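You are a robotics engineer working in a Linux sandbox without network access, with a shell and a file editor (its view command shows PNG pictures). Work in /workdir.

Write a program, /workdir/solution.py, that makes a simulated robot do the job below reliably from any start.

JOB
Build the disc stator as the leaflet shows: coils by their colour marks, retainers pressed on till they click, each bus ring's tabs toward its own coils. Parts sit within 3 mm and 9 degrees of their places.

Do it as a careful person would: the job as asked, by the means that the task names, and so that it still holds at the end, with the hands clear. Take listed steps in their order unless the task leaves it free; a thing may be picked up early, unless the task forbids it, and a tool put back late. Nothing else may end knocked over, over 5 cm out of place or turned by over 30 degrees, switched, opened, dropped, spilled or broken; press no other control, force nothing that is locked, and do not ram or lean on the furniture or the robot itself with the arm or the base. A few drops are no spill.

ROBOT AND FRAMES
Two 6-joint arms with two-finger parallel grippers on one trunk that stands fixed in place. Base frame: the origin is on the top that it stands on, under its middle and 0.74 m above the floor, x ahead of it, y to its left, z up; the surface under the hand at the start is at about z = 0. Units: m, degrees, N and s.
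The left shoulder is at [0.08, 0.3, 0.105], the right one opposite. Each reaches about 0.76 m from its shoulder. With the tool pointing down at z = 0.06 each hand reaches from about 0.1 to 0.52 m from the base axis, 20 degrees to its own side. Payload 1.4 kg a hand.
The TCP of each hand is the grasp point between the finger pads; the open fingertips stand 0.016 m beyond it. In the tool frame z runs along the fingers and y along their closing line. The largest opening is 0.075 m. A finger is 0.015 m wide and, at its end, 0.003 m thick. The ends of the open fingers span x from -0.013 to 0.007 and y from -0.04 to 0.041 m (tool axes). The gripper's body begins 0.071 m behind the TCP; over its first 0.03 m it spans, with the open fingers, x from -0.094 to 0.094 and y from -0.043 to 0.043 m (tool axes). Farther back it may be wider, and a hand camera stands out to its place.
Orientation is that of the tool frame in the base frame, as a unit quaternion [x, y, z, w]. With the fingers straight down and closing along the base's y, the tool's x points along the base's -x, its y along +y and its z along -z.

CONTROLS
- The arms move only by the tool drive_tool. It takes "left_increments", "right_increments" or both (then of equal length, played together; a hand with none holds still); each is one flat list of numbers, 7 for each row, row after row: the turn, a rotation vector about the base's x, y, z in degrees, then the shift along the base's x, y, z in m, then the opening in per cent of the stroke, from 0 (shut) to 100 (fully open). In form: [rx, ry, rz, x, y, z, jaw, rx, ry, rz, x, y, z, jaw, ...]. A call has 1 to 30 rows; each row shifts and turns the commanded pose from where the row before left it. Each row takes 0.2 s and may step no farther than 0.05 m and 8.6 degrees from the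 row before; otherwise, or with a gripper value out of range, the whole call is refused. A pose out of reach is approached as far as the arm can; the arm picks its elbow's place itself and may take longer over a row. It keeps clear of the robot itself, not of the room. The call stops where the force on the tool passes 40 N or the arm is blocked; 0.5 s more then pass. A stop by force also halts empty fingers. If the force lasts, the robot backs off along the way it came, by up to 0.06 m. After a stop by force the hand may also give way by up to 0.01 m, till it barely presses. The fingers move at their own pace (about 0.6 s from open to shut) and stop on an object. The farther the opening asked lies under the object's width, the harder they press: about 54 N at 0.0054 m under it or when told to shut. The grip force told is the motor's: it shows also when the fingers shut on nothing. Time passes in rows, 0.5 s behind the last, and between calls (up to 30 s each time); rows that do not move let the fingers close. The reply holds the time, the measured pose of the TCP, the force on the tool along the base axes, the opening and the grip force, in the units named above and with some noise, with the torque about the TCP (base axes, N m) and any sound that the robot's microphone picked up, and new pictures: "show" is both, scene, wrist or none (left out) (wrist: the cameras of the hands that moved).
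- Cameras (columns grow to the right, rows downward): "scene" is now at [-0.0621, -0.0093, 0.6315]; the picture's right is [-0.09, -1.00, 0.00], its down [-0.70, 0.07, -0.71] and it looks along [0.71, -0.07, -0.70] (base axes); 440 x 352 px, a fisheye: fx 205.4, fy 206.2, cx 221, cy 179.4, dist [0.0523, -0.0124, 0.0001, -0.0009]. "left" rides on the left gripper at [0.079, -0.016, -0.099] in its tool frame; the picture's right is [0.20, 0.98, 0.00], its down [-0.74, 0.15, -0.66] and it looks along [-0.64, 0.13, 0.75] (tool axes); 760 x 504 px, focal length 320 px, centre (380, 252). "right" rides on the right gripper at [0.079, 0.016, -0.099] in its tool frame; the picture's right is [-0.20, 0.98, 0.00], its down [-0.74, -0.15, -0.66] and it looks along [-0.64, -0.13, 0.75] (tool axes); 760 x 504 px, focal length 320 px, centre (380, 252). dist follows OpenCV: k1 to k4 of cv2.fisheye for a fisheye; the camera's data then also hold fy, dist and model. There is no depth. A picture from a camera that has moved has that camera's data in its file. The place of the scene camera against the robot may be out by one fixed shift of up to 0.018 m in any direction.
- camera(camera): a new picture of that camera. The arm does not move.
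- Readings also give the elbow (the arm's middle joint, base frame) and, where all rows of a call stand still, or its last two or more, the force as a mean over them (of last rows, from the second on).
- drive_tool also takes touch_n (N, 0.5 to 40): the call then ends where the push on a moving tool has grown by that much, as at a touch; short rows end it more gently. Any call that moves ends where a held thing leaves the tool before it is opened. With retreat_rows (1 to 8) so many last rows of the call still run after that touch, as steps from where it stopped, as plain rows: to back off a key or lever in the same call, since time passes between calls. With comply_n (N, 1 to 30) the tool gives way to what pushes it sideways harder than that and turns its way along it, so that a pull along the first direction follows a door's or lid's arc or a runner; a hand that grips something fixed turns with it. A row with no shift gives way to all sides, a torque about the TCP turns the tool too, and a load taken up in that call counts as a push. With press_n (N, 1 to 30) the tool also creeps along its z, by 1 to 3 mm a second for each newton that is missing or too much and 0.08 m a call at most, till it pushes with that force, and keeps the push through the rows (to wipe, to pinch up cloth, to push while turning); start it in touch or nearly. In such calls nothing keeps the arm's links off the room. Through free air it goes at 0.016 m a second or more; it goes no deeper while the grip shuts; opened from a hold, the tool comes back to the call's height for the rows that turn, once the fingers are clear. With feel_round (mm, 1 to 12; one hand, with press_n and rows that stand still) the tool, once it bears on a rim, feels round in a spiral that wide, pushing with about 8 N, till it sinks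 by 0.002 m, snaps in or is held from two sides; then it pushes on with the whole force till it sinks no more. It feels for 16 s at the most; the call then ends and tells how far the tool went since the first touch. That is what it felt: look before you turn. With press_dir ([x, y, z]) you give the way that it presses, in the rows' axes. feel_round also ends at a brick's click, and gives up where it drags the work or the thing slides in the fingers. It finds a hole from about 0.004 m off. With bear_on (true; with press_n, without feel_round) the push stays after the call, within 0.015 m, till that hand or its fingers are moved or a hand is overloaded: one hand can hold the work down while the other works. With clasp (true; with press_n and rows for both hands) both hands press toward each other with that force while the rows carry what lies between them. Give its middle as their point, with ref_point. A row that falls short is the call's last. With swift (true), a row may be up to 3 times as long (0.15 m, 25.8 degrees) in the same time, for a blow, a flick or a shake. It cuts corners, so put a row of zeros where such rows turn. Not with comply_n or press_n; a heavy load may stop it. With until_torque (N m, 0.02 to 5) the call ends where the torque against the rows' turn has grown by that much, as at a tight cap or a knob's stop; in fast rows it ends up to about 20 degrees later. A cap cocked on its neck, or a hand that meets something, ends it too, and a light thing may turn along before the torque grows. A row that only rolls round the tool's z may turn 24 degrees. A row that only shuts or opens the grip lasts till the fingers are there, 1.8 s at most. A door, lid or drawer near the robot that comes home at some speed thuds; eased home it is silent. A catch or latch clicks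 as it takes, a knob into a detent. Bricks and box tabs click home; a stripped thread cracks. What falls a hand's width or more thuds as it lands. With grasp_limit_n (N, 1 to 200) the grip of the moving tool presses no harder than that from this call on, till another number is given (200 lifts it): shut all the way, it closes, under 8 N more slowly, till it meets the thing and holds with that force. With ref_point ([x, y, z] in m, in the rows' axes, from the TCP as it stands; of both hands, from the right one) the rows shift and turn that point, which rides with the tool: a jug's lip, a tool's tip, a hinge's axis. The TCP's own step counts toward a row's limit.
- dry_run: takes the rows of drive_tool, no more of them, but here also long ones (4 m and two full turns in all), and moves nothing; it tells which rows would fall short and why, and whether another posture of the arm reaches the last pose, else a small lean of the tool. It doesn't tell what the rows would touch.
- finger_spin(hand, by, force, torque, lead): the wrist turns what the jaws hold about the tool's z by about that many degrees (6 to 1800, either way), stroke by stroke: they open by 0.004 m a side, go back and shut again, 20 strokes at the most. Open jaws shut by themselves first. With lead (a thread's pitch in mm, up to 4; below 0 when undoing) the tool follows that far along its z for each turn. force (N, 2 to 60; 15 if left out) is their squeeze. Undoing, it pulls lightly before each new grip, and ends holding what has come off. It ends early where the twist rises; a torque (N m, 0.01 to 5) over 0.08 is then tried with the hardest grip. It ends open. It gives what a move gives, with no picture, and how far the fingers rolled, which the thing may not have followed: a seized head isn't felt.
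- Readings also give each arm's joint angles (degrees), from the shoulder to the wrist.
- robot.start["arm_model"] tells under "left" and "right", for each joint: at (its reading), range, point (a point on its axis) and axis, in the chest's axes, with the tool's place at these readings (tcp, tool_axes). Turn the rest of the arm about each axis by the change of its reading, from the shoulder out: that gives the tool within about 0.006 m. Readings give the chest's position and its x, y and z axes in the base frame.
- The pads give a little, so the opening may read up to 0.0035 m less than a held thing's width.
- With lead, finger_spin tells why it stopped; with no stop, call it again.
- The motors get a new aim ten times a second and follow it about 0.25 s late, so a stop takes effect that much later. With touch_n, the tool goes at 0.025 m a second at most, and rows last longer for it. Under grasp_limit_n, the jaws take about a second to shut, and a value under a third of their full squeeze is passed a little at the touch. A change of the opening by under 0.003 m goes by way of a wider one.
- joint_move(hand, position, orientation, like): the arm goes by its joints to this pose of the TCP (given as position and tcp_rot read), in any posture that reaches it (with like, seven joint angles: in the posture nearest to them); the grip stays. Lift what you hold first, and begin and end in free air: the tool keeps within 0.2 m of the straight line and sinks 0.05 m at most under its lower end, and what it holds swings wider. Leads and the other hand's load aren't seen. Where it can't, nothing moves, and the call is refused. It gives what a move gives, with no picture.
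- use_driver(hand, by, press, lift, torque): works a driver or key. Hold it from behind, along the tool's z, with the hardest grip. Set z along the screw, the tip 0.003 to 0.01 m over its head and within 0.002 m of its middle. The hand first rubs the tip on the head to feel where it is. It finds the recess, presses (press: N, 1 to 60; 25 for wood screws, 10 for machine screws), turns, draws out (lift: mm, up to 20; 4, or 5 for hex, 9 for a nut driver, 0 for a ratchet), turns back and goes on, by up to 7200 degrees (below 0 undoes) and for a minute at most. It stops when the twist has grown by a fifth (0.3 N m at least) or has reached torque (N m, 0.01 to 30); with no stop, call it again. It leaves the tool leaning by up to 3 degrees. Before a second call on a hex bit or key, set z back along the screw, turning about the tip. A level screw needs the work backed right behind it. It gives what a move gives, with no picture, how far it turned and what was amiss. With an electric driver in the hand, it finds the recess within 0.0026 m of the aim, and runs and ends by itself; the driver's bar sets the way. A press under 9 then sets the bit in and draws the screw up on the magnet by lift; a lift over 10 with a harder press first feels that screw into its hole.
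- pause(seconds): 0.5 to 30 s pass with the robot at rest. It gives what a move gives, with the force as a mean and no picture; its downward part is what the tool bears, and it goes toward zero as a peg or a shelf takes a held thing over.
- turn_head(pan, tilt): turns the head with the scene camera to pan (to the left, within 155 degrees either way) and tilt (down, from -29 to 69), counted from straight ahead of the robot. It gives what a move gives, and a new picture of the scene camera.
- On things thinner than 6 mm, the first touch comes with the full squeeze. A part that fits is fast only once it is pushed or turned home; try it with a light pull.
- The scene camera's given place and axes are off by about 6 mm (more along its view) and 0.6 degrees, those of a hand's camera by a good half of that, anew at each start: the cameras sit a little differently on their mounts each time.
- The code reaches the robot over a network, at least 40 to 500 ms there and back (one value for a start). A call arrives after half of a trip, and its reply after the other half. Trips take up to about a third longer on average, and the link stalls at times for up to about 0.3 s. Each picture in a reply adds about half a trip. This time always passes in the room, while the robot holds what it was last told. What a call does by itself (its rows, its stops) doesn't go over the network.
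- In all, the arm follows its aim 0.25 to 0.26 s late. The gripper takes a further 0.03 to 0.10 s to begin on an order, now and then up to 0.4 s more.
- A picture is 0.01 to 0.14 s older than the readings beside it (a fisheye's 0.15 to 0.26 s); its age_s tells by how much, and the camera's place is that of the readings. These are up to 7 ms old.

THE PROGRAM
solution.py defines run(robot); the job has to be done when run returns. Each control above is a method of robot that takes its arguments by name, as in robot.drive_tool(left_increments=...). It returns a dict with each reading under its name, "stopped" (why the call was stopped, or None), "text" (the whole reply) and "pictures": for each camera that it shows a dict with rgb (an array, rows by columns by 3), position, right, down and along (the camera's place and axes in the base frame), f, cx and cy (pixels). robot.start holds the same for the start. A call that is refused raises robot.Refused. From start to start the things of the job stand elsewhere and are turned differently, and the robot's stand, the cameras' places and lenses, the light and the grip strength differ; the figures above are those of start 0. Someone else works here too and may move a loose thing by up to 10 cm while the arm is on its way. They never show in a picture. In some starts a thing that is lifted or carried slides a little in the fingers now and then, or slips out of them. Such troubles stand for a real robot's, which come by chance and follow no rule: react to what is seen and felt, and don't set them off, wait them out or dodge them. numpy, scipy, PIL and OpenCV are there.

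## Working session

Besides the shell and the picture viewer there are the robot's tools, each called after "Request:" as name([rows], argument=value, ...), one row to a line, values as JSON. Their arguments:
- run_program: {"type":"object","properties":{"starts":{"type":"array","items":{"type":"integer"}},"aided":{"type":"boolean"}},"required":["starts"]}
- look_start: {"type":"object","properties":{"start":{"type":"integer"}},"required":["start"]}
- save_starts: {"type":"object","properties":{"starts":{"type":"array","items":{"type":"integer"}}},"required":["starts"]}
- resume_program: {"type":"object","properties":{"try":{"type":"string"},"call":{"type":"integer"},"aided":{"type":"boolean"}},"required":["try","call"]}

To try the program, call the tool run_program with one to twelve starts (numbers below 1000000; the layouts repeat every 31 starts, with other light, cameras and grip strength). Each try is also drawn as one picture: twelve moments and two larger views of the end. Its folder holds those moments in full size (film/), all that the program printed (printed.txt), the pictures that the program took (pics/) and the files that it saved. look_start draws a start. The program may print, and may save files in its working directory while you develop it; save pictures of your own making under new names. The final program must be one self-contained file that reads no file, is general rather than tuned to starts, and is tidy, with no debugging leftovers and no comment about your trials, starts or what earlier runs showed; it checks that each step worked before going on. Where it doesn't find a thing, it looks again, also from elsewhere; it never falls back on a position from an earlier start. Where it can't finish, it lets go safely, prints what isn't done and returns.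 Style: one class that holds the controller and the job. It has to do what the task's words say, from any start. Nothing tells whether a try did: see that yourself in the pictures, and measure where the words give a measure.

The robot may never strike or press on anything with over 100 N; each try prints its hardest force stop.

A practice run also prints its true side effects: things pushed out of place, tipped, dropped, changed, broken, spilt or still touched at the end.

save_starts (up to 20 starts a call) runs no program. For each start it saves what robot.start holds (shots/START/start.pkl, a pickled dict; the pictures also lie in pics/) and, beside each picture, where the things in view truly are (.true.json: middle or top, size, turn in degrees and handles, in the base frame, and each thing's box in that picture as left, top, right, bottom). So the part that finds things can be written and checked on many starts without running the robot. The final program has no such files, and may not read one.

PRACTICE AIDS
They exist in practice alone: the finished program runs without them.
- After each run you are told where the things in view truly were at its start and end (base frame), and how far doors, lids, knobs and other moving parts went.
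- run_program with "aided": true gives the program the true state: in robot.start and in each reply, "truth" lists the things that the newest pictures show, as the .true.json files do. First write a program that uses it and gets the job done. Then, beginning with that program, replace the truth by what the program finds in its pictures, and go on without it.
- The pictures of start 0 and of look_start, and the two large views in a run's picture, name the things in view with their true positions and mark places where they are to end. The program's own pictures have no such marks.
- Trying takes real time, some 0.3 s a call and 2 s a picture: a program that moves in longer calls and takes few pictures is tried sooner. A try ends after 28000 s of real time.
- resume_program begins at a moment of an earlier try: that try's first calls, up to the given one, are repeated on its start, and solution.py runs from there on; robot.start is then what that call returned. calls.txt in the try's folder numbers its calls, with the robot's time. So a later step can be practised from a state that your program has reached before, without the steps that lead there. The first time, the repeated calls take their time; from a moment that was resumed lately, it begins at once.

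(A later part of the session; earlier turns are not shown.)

```bash
cd /workdir/src; cat b_vision.py; cat debug.py; cat exp_i.py; cat build.sh
```

```text
# ---------------------------------------------------------------- vision

SURE = 0.62     # the share of a part's outline that a picture must confirm


def ramp(values, start, end):
    return np.clip((values - start) / (end - start), 0, 1)


def shades(rgb, table):
    """How much each pixel looks like each shade. The greys are judged against the bluish table."""
    red, green, blue = cv2.split(rgb + 2)
    top, low = np.maximum(np.maximum(red, green), blue), np.minimum(np.minimum(red, green), blue)
    hue = (green - blue) / np.maximum(red - blue, 1)
    light, warmth = green / float(table[1]), np.log(red / blue * float(table[2] / table[0]))
    ivory = np.maximum(ramp(light, 1.5, 2), ramp(warmth, 0.06, 0.16) * ramp(light, 0.35, 0.55))
    return [ramp(1 - np.maximum(green, blue) / red, 0.2, 0.6) * ramp(hue, 0.3, 0.15),
            ramp(1 - blue / np.minimum(red, green * 1.2), 0.25, 0.6) * ramp(hue, 0.45, 0.65),
            ramp(1 - red / blue, 0.4, 0.68),
            ivory * ramp(1 - low / top, 0.4, 0.28),
            ramp(1 - blue / red, 0.15, 0.4) * ramp(hue, 0.1, 0.22) * ramp(hue, 0.65, 0.5),
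            ramp(top / float(table.max()), 0.85, 0.45),
            ramp(np.abs(warmth), 0.13, 0.08) * ramp(light, 1.7, 1.4) * ramp(light, 0.3, 0.45),
            np.ones_like(red)]


def given_pose(picture):
    axes = np.c_[picture['right'], picture['down'], picture['along']]
    return frame(Rotation.from_matrix(axes).as_matrix(), picture['position'])


def make_view(picture, pose, table=None):
    """A picture with its camera's lens and pose."""
    rgb = picture['rgb'].astype(np.float32)
    view = Record(rgb=rgb, pose=pose, size=np.array(rgb.shape[1::-1]), dist=picture.get('dist'),
                  focal=np.array([picture['f'], picture.get('fy', picture['f'])]),
                  centre=np.array([picture['cx'], picture['cy']]) - 0.5)
    if table is None:
        pixels, shown = image_of(view, grid(0.01, 0.2, 0.45, 0) + (0.25, 0, 0))
        colours = sample(rgb, pixels[None, shown])[0] + 2
        bluest = np.argsort(colours[:, 0] / colours[:, 2])[len(colours) // 10:len(colours) // 2]
        table = np.median(colours[bluest], axis=0)
    view.table, view.shades = table, shades(rgb, table)
    return view


def project(view, points):
    """The pixels of points in the camera's frame."""
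    slopes = points[..., :2] / np.maximum(points[..., 2:], 1e-3)
    if view.dist is not None:
        radius = np.linalg.norm(slopes, axis=-1, keepdims=True) + 1e-9
        angle = np.arctan(radius)
        slopes = slopes * angle / radius * np.polyval([*view.dist[::-1], 1], angle ** 2)
    return slopes * view.focal + view.centre


def image_of(view, points):
    """The pixels of points in the base frame, and which of them lie in the picture."""
    local = apply(inverse(view.pose), points)
    pixels = project(view, local)
    return pixels, (local[:, 2] > 0.02) & (pixels > 4).all(1) & (pixels < view.size - 5).all(1)


def ground(view, pixel, height):
    """Where a pixel's ray meets a level plane."""
    slopes = (pixel - view.centre) / view.focal
    if view.dist is not None:
        slopes = cv2.fisheye.undistortPoints(slopes[None, None], np.eye(3), np.array(view.dist, float))[0, 0]
    ray = view.pose[:3, :3] @ np.r_[slopes, 1]
    return view.pose[:3, 3] + ray * (height - view.pose[2, 3]) / min(ray[2], -1e-3)


def sample(image, pixels):
    pixels = pixels.astype(np.float32)
    return cv2.remap(image, pixels[..., 0], pixels[..., 1], cv2.INTER_LINEAR, borderMode=cv2.BORDER_REPLICATE)


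def hidden(view, points, things, margin):
    """Which points lie behind any of the things, given as shape and pose and grown by the margin."""
    covered = np.zeros(len(points), bool)
    for shape, pose in things:
        local, eye = apply(inverse(pose), points), apply(inverse(pose), view.pose[:3, 3])
        for planes in shape.bodies:
            here, there = (place @ planes[:, :3].T + planes[:, 3] - margin for place in (local, eye))
            near = np.flatnonzero(~covered & ~((here > 0) & (there > 0)).any(1))
            here = here[near]
            share = here / np.where(np.abs(here - there) < 1e-9, 1e-9, here - there)
            covered[near] = np.where(here > 0, share, 0).max(1) < np.where(there > 0, share, 1).min(1)
    return covered


def facing(view, shape, pose):
    """The edge samples that lie on the side of their shape where they show."""
    rays = apply(inverse(pose), view.pose[:3, 3]) - shape.edges[:, :3]
    return shape.edges[((shape.edges[:, 9:15].reshape(-1, 2, 3) * rays[:, None]).sum(2) >= 0).all(1)]


def visible(view, shape, pose, others):
    """The edge samples that the picture should show."""
    rows = facing(view, shape, pose)
    rows = rows[image_of(view, apply(pose, rows[:, :3]))[1]]
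    for things, ahead, margin in ((others, 3, 1), ([(shape, pose)], 0, -0.3), ([(shape, pose)], 12, 0.8)):
        rays = view.pose[:3, 3] - apply(pose, rows[:, :3])
        points = view.pose[:3, 3] - rays * (1 - ahead * MM / np.linalg.norm(rays, axis=1, keepdims=True))
        rows = rows[~hidden(view, points, things, margin * MM)]
    return rows


def directions(view, rows):
    """The pixels of edge samples in the camera's frame, with the directions along and out of their outline."""
    pixels = project(view, rows[:, :3])
    along, out = (project(view, rows[:, :3] + 1e-4 * way) - pixels for way in (rows[:, 3:6], rows[:, 6:9]))
    along /= np.linalg.norm(along, axis=1, keepdims=True) + 1e-12
    normals = along[:, ::-1] * (1, -1)
    return pixels, along, normals * np.where((normals * out).sum(1, keepdims=True) < 0, -1, 1)


def find_edges(view, rows, reach):
    """Seeks each edge sample (in the camera's frame) across its outline, up to so many pixels away.
    Gives the pixels, the outline's normals and which samples were found."""
    pixels, along, normals = directions(view, rows)
    steps = np.arange(-reach - 2.5, reach + 2.6, 0.5)
    lines = pixels[:, None] + steps[:, None] * normals[:, None]
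    rgb = sum(sample(view.rgb, lines + side * along[:, None]) for side in (-0.8, 0, 0.8)) / 3
    like = np.zeros(lines.shape[:2])
    for shade in np.unique(rows[:, 15]).astype(int):
        like[rows[:, 15] == shade] = sample(view.shades[shade], lines[rows[:, 15] == shade])
    slope = np.linalg.norm(rgb[:, 2:] - rgb[:, :-2], axis=2)
    before, here, after = slope[:, 2:-4], slope[:, 3:-3], slope[:, 4:-2]
    belongs = like[:, :-8] - rows[:, 16:] * like[:, 8:]
    peak = (here >= before) & (here > after) & (belongs > 0.3) & (here > 4)
    score = peak * np.sqrt(here) * belongs * np.exp(-0.5 * (steps[4:-4] / reach) ** 2)
    best = np.arange(len(rows)), score.argmax(1)
    bend = np.minimum(before[best] - 2 * here[best] + after[best], -1e-6)
    shift = steps[4:-4][best[1]] + 0.25 * (before[best] - after[best]) / bend
    return pixels + shift[:, None] * normals, normals, score[best] > 0


def fit(view, shape, pose, others, spread, reaches=(8, 5, 3, 2, 2)):
    """Fits a shape's edges to the picture, from a pose that may be off by the spread (mm and degrees,
    in the base's axes). Gives the pose, its information matrix and how many of the visible samples agree."""
    first, back, axes = pose, inverse(view.pose), np.kron(np.eye(2), pose[:3, :3])
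    prior = axes.T @ np.diag(np.r_[np.multiply(spread[:3], MM), np.radians(spread[3:])] ** -2) @ axes
    for reach in reaches:
        rows = visible(view, shape, pose, others)
        rows = rows[(rows[:, 16] > 0) | (reach <= 3)]
        if len(rows) < 8:
            return Record(pose=first, information=np.zeros((6, 6)), count=0, share=0)
        pixels, normals, found = find_edges(view, moved(back @ pose, rows), reach)
        points, pixels, normals = rows[found, :3], pixels[found], normals[found]
        scale = max(0.35, reach / 5)
        for _ in range(4):
            local = apply(back @ pose, points)
            errors = ((project(view, local) - pixels) * normals).sum(1)
            slopes = np.c_[normals, -(normals * local[:, :2]).sum(1) / local[:, 2]] * view.focal[0] / local[:, 2:]
            slopes = slopes @ (back @ pose)[:3, :3]
            jacobian = np.c_[slopes, np.cross(points, slopes)]
            weighted = jacobian.T / (1 + (errors / scale) ** 2) / (3 * scale) ** 2
            information = weighted @ jacobian
            pose = pose @ nudge(-np.linalg.solve(information + prior, weighted @ errors + prior @ offset(first, pose)))
    count = int((np.abs(errors) < reach / 2).sum())
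    return Record(pose=pose, information=information, count=count, share=count / len(rows))


def search(view, shape, poses, shifts, depth, others=None):
    """Moves each pose by the shift at which the shape's outline best divides its shades from their
    surroundings, judged so deep on either side. Gives the scores and poses, the best first."""
    back, ranked = inverse(view.pose), []
    steps = (shifts @ back[:3, :3].T)[:, None]
    for pose in poses:
        rows = facing(view, shape, pose) if others is None else visible(view, shape, pose, others)
        rows = moved(back @ pose, rows[rows[:, 16] > 0])
        rows = rows[np.linspace(0, len(rows) - 1, min(len(rows), 48)).astype(int)]
        aside = np.c_[directions(view, rows)[2], np.zeros(len(rows))] * depth
        score = np.zeros(len(shifts))
        for shade, side in product(np.unique(rows[:, 15]).astype(int), (1, -1)):
            points = (rows[:, :3] - side * aside)[rows[:, 15] == shade]
            score += side * sample(view.shades[shade], project(view, points + steps)).sum(1)
        ranked.append((score.max() / 48, frame(place=shifts[score.argmax()]) @ pose))
    return sorted(ranked, key=lambda entry: -entry[0])


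def lead_score(view, rows):
    """How clearly the signs of a coil lie on thin upright things."""
    pixels, _, normals = directions(view, rows)
    radius = 2.2 * MM * view.focal[0] / rows[:, 2]
    lines = [pixels[:, None] + (np.arange(-1.5, 1.6, 0.5) + side * radius[:, None])[..., None] * normals[:, None]
             for side in (-1, 0, 1)]
    left, middle, right = (np.log(sample(view.rgb, line) + 20) for line in lines)
    contrast = np.minimum(*(np.linalg.norm(middle - side, axis=2) for side in (left, right))).max(1)
    return np.clip(contrast / 0.075 - 2, -1, 1).mean()


def hole_score(view, rows):
    """How clearly the first sign of a retainer is darker than all those around it. A face seen nearly
    edge on may not show its hole."""
    points = rows[:, :3] + apply(aligning(UP, rows[0, 3:6]), grid(0.8 * MM, 1.7 * MM, 1.7 * MM, 0))[:, None]
    light = np.log(sample(view.rgb, project(view, points)).mean(2) + 20)
    squareness = rows[0, :3] @ rows[0, 3:6] / np.linalg.norm(rows[0, :3])
    return np.clip((light[:, 1:] - light[:, :1]).min(1).max() / 0.12 - 1, -ramp(squareness, 0.2, 0.35), 1)


def sign_score(view, shape, pose, others):
    """From -1 if the picture lacks the features that tell a part's top from its bottom, to 1 if it shows them."""
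    rows = moved(inverse(view.pose) @ pose, visible(view, shape.signs, pose, others))
    shown = len(rows) / max(1, len(shape.signs.edges))
    if shape is RETAINER:
        return hole_score(view, rows) if shown == 1 else 0
    return shown * lead_score(view, rows) if shown else 0


def right_way_up(view, shape, pose, others, top=UP):
    """The pose, or the one with top and bottom exchanged, as the outline is the same for both. Where the
    picture does not tell, the top points the way it was thought to."""
    return max(pose, pose @ FLIP, key=lambda option: sign_score(view, shape, option, others)
               + 0.8 * bool(rest_of(shape, option)) + 0.09 * option[:3, 2] @ top)


def amid_table(view, point):
    around = image_of(view, point + lifted(polygon(42, 24), 0))[0]
    return sample(view.shades[TABLE], around[None]).mean() > 0.3


def blobs(view, shade, known, anywhere=False):
    """The pixels of patches of one shade that have about the size of a part and aren't known things, the
    largest first. Unless sought anywhere, they must have table around them."""
    mask = (view.shades[shade] > 0.5).astype(np.uint8)
    for patch in (apply(pose, patch) for shape, pose in known for patch in shape.patches):
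        pixels, shown = image_of(view, patch)
        if shown.any():
            hull = cv2.convexHull(np.clip(pixels, -3000, 3000).round().astype(np.int32))
            cv2.polylines(cv2.fillConvexPoly(mask, hull, 0), [hull], True, 0, 5)
    if shade == WHITE:
        whole = mask = mask & (view.rgb[..., 1] > 1.5 * view.table[1])
    else:
        mask = cv2.morphologyEx(mask, cv2.MORPH_OPEN, np.ones((2, 2)))
        whole = mask | cv2.dilate(mask, np.ones((view.size[0] // 12,) * 2)) & (view.shades[COPPER] > 0.5)
    whole = cv2.morphologyEx(whole, cv2.MORPH_CLOSE, np.ones((3, 3)))
    count, labels, stats, centres = cv2.connectedComponentsWithStats(whole)
    areas, leaflet = np.bincount(labels[mask > 0], minlength=count), [thing for thing in known if thing[0] is LEAFLET]
    for label in sorted(range(1, count), key=lambda label: -areas[label]):
        place, area = ground(view, centres[label], 0.012), areas[label]
        size = area * (np.linalg.norm(place - view.pose[:3, 3]) / view.focal[0] / MM) ** 2
        likely = 80 < size < 7000 if shade != WHITE else 120 < size < 3000 and area > 0.2 * stats[label, 2:4].max() ** 2
        if likely and area >= 6 and place[0] > 0 and not hidden(view, place[None], leaflet, 0 if anywhere else 0.01):
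            if anywhere or amid_table(view, place):
                yield centres[label]


def guesses(view, shape, pixel, anywhere):
    """Ever wider sets of poses for a part seen at a pixel: upright, lying on the table, lying on anything.
    A stretched arm sags, so that the table may seem higher."""
    for rests in (shape.rests[:1], shape.rests[1:]):
        poses = [standing(shape, flat(yaw=yaw) @ aligning(rest.up, UP))
                 for rest in rests for yaw in range(0, shape.repeat if rest.turns == 0 else 360, 15)]
        yield [frame(pose[:3, :3], ground(view, pixel, pose[2, 3] + sag))
               for pose in poses for sag in (0, 0.011)], (10, 10, 6, 2, 2, 15)
    if anywhere:
        turns = [flat(yaw=yaw) @ nudge([0, 0, 0, 0, np.radians(tilt), 0]) @ flat(yaw=roll - yaw)
                 for tilt in range(0, 91, 18) for yaw in np.arange(0, 360, 18 / max(np.sin(np.radians(tilt)), 0.05))
                 for roll in range(0, shape.repeat, 18)]
        yield [frame(place=ground(view, pixel, height)) @ turn
               for height in (0.02, 0.045) for turn in turns], (15, 15, 15, 15, 15, 15)


def identify(view, shapes, pixel, others, anywhere=False):
    """Which of the shapes the picture shows about that pixel, with its fit."""
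    best, ray = Record(shape=None, share=SURE), ground(view, pixel, 0) - view.pose[:3, 3]
    shifts = apply(aligning(UP, ray / np.linalg.norm(ray)), grid(2.5 * MM, 18 * MM, 18 * MM, 0))
    for stage in zip(*(guesses(view, shape, pixel, anywhere) for shape in shapes)):
        for shape, (poses, spread) in zip(shapes, stage):
            ranked = search(view, shape, poses, shifts, 1.2 * MM)
            for score, pose in ranked[:2 + int(len(poses) ** 0.5 / 2)]:
                if score > 0.2:
                    found = fit(view, shape, pose, others, spread, (8, 5, 4, 3, 2, 2))
                    if found.share > best.share and found.count >= 48:
                        best = Record(shape=shape, pose=found.pose, share=found.share)
        if best.share > 0.88:
            break
    return best


# ======== development logging ========
import pickle as _pk, time as _tm, functools as _ft
np.set_printoptions(suppress=True, linewidth=220, precision=2)
_S = Record(n=0, depth=0, pics=[], last=None, t0=_tm.time(), quiet=0)
_F = open('dbg.txt', 'w'); _print = print
def _p(*a): _print('  ' * _S.depth + ' '.join(str(x) for x in a), file=_F, flush=True)
def print(*a):
    _p(*a)
    if not a[0].startswith('Fitted'): _print(f'#{_S.n}', *a)
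def _o(e): return str(np.r_[e[:3] * 1e3, np.degrees(e[3:])].round(2))
def _w(T): return str(np.r_[T[:3, 3] * 1e3, bearing(T[:2, 0]), np.degrees(np.arccos(np.clip(T[2, 2], -1, 1)))].round(1))
class _Robot:
    def __init__(s, r): s.r = r; s.start = r.start; s.Refused = r.Refused
    def __getattr__(s, k):
        def f(**kw):
            _S.n += 1
            out = getattr(s.r, k)(**kw)
            extra = [l for l in out['text'].split('\n') if not l.startswith(('left_', 'right_', 'time', 'chest', 'head', 'left joints', 'right joints'))]
            if k == 'drive_tool' and extra:
                h = 'left' if 'left_increments' in kw else 'right'
                _p(f'#{_S.n}', {a: b for a, b in kw.items() if 'incr' not in a}, 'F', out[h + '_ft_force'], 'z', out[h + '_position'][2], 'w', out[h + '_grip_width'], ' | '.join(extra).replace('the force on the tool changed by as much as was asked; the commanded pose now lies on the row\'s line, as far along as the tool got', 'TOUCH')[:230])
            elif k == 'dry_run' and 'every row' not in out['text']: _p(f'#{_S.n} DRY', out['text'][-170:])
            elif 'heard' in out['text'] or 'heard' in out: _p(f'#{_S.n}', k, 'HEARD', out.get('heard'), extra)
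            if 'truth' in out: _S.truth = out['truth']
            return out
        return f
def _wrap(name, before=None, after=None, nest=False):
    g = getattr(StatorBuilder, name)
    @_ft.wraps(g)
    def f(self, *a, **k):
        t = _tm.process_time(); st = before(self, *a, **k) if before else None
        _S.depth += nest
        try: r = g(self, *a, **k)
        finally: _S.depth -= nest
        _S.dt = _tm.process_time() - t
        if after: after(self, r, st, *a, **k)
        return r
    setattr(StatorBuilder, name, f)
_fit = fit
def fit(view, shape, pose, others, spread, *a):
    _S.last = r = _fit(view, shape, pose, others, spread, *a)
    if hasattr(view, 'log'): view.log.append((getattr(shape, 'name', 'leaflet' if shape is LEAFLET else 'yoke'), pose, r.pose, r.share, r.count))
    return r
def _snap(self, v, st, arm):
    v.log = []; v.n = _S.n
    _S.pics.append(dict(n=_S.n, hand=arm.name, pose=v.pose, table=v.table, tool=tool_pose(arm), width=arm.width, log=v.log, yoke=self.yoke, angles=arm.angles, leaflet=self.leaflet,
                        held=arm.held and (arm.held.shape.name, arm.held.pose), fitted=list(_S.fitted), loose=[(p.shape.name, p.pose) for p in self.loose]))
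_S.fitted = []
_wrap('snap', after=_snap)
_wrap('calibrate_camera', after=lambda s, r, st, arm: _p('camera', arm.name, _o(offset(arm.mount, arm.eye)), _S.last.share))
_wrap('adjust', after=lambda s, r, st, arm, sg, *a: _p('adjust', arm.name, len(sg), 'share %.2f %d' % (_S.last.share, _S.last.count), 'rms %.2f' % np.sqrt(np.mean(r[:-15] ** 2)), np.degrees(arm.bias), _o(offset(np.eye(4), arm.tip)), _w(s.yoke)))
_wrap('survey', lambda s, *a: _p('survey'), lambda s, r, st, *a: _p('leaflet', _w(s.leaflet), *['\n    ' + p.shape.name + _w(p.pose) for p in s.loose]), 1)
_wrap('look_at', lambda s, t, turn=0, sought=None: _p(f'#{_S.n} look', _w(t), turn, sought and sought.name))
def _nt(s, r, st, arm, v, *a):
    gone = [p for p in st if not any(q.shape is p.shape and distance(p.pose, q.pose) < 0.02 for q in s.loose)]
    new = [p for p in s.loose if not any(q.shape is p.shape and distance(p.pose, q.pose) < 0.02 and abs(p.pose[2, 2] - q.pose[2, 2]) < 0.1 for q in st)]
    _S.pics[-1]['after'] = [(p.shape.name, p.pose) for p in s.loose if p.view is v]
    if gone or new or _S.dt > 2: _p(f'  #{_S.n} notice cpu {_S.dt:.1f}', *['-' + p.shape.name + _w(p.pose) for p in gone], *['+' + p.shape.name + _w(p.pose) for p in new])
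_wrap('notice', lambda s, *a: list(s.loose), _nt)
_wrap('choose_drag', after=lambda s, r, st, part: _p(f'#{_S.n} DRAG', part.shape.name, _w(part.pose), r and (r[0].name, _w(r[2]), 'pitch %.0f' % np.degrees(np.arcsin(-r[2][2, 0])), r[3][:2, 3] * 1e3), 'cpu %.1f' % _S.dt))
_wrap('drag', nest=1)
_wrap('choose_part', after=lambda s, r, st, *a: _p(f'#{_S.n} NO HOLD') if r is None else _p(f'#{_S.n} t={s.reply["time"]} choose', r[0].name, r[1].shape.name, _w(r[1].pose), 'pitch %.0f' % np.degrees(np.arcsin(-(r[1].pose @ r[2].tool)[2, 0])), 'w', r[2].width, 'cost %.1f cpu %.1f' % (r[2].cost, _S.dt)))
_wrap('choose_spot', after=lambda s, r, st, arm: _p('spot', _w(r.pose), '->', _w(r.final), 'pitch %.0f' % np.degrees(np.arcsin(-(r.pose @ inverse(arm.held.pose))[2, 0])), 'cost %.1f cpu %.1f' % (r.cost, _S.dt)))
_wrap('pick', nest=1)
_wrap('refind', after=lambda s, r, st, arm, *a: _p(f'#{_S.n} refind', _w(r[1]), 'tool', _w(tool_pose(arm)), 'cpu %.1f' % _S.dt))
def _best(v, name): return '%.2f %d' % max([(l[3], l[4]) for l in v.log if l[0] == name] or [(0, 0)])
_wrap('track_held', lambda s, arm, v, *a: arm.held.pose, lambda s, r, st, arm, v, *a: _p(f'#{_S.n} held', _o(offset(st, arm.held.pose)), _best(v, arm.held.shape.name), 'w', arm.width, '' if r else 'NOT SEEN'))
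def _ty(s, r, st, arm, v):
    m = ''
    if arm.held and getattr(_S, 'seat', None) is not None: m = 'ERR ' + _o(offset(s.yoke @ _S.seat, tool_pose(arm) @ arm.held.pose))
    if arm.held or not r or _S.dt > 0.5: _p(f'   #{_S.n} yoke', _w(s.yoke), '/'.join('%.2f %d' % l[3:] for l in v.log if l[0] == 'yoke'), m, '' if r else 'NOT SEEN', 'cpu %.1f' % _S.dt)
_wrap('track_yoke', after=_ty)
def _ins(s, arm, seat, target): _S.seat = target; _p(f'#{_S.n} insert', arm.name, 'seat', _w(target), 'held', _w(inverse(arm.held.pose)))
_wrap('insert', _ins, nest=1)
_wrap('set_down', lambda s, *a: _p(f'#{_S.n} set down'), nest=1)
def _ck(s, r, st, arm, v, seat, *a):
    _p(f'#{_S.n} CHECK {r * 1e3:.2f} {_S.last.share:.2f} {_S.last.count}', _o(offset(s.yoke @ seat.pose, _S.last.pose)), 'clicked' * s.clicked)
_wrap('height_on', after=_ck)
_wrap('fill', after=lambda s, r, st, seat: _S.fitted.append((seat.shape.name, seat.pose)))
_wrap('press_home', lambda s, *a: _p(f'#{_S.n} press home'), nest=1)
def run(robot):
    try: StatorBuilder(_Robot(robot)).build()
    finally:
        _pk.dump(_S.pics, open('log.pkl', 'wb')); print('cpu %.0f real %.0f' % (_tm.process_time(), _tm.time() - _S.t0))

_prepare = StatorBuilder.prepare
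def _corner(self):
    _prepare(self)
    rng = np.random.default_rng(int(abs(self.yoke[0, 3]) * 1e6))
    count = 0
    for n in range(150):
        if count >= 4: break
        arm = self.arms[n % 2]; b = rng.uniform(-75, 75)
        start = arm.base @ flat(yaw=b) @ flat(0.175); r = rng.uniform(0.085, 0.115); end = arm.base @ flat(yaw=b) @ flat(r)
        parts = [p for p in self.loose if p.shape is not LUMP and 0.16 < apart(p.pose, arm.base) < 0.45 and p.pose[2, 2] > 0.9]
        if not parts: continue
        parts = [p for p in parts if p.shape is not RETAINER or rng.random() < 0.3] or parts
        part = parts[rng.integers(len(parts))]; shape = part.shape
        if not all(self.is_bare(p, shape, 0.0) for p in (start, end)): continue
        tool = flat(*start[:2, 3], shape.half + 2 * MM) @ pointing(b, -32) @ flat(z=-0.016)
        goals = flat(*start[:2, 3], 0.05) @ pointing(b, -22) @ flat(z=-0.016), tool, flat(*(end - start)[:2, 3]) @ tool
        if any(solve(arm, g) is None for g in goals) or not self.is_clear(arm, *goals): continue
        try:
            self.missed, self.seat_costs = [], {}
            self.seat_cost = lambda *a: 0
            try: hold = self.best_hold(arm, shape, self.grounded(shape, part.pose), 20, part)
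            finally: del self.seat_cost
            if hold.tool is None: continue
            for turn in rng.permutation(np.arange(0, 360, 20)):
                place = standing(shape, start @ flat(yaw=turn))
                if stroke_strain(arm, place @ hold.tool, CARRY, [hold.width + PLAY], self.obstacles(place, part), 0.008) < 6 and self.is_clear(arm, backed(place @ hold.tool, CARRY), place @ hold.tool): break
            else: continue
            self.pick(arm, part, hold)
            self.choose_spot = lambda arm: Record(pose=place, final=place)
            self.is_bare = lambda *a: True
            try: self.set_down(arm)
            finally: del self.choose_spot, self.is_bare
            part = min(self.spare(shape), key=lambda p: apart(p.pose, start))
            pose = self.grounded(shape, part.pose)
            if apart(pose, start) > 0.01: continue
            _p('PUSH', shape.name, _w(pose), '->', _w(end), 'r', r)
            self.drag(part, arm, *goals); count += 1
        except RuntimeError as e:
            _p('ERR', e)
            for arm in self.arms:
                if arm.held:
                    with suppress(RuntimeError): self.set_down(arm)
    self.lost = None
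    _p('CORNERED', *['\n    ' + p.shape.name + _w(p.pose) + ' r %.0f' % (1e3 * min(apart(p.pose, x.base) for x in self.arms)) for p in self.loose])
StatorBuilder.prepare = _corner
#!/bin/bash
cd /workdir/src
cat a_geometry.py b_vision.py c_arm.py d_job.py > core.py
if [ "$1" = final ]; then cp core.py ../solution.py; else cat core.py debug.py $1 > ../solution.py; fi
python3 -c "import ast;ast.parse(open('/workdir/solution.py').read())"
```

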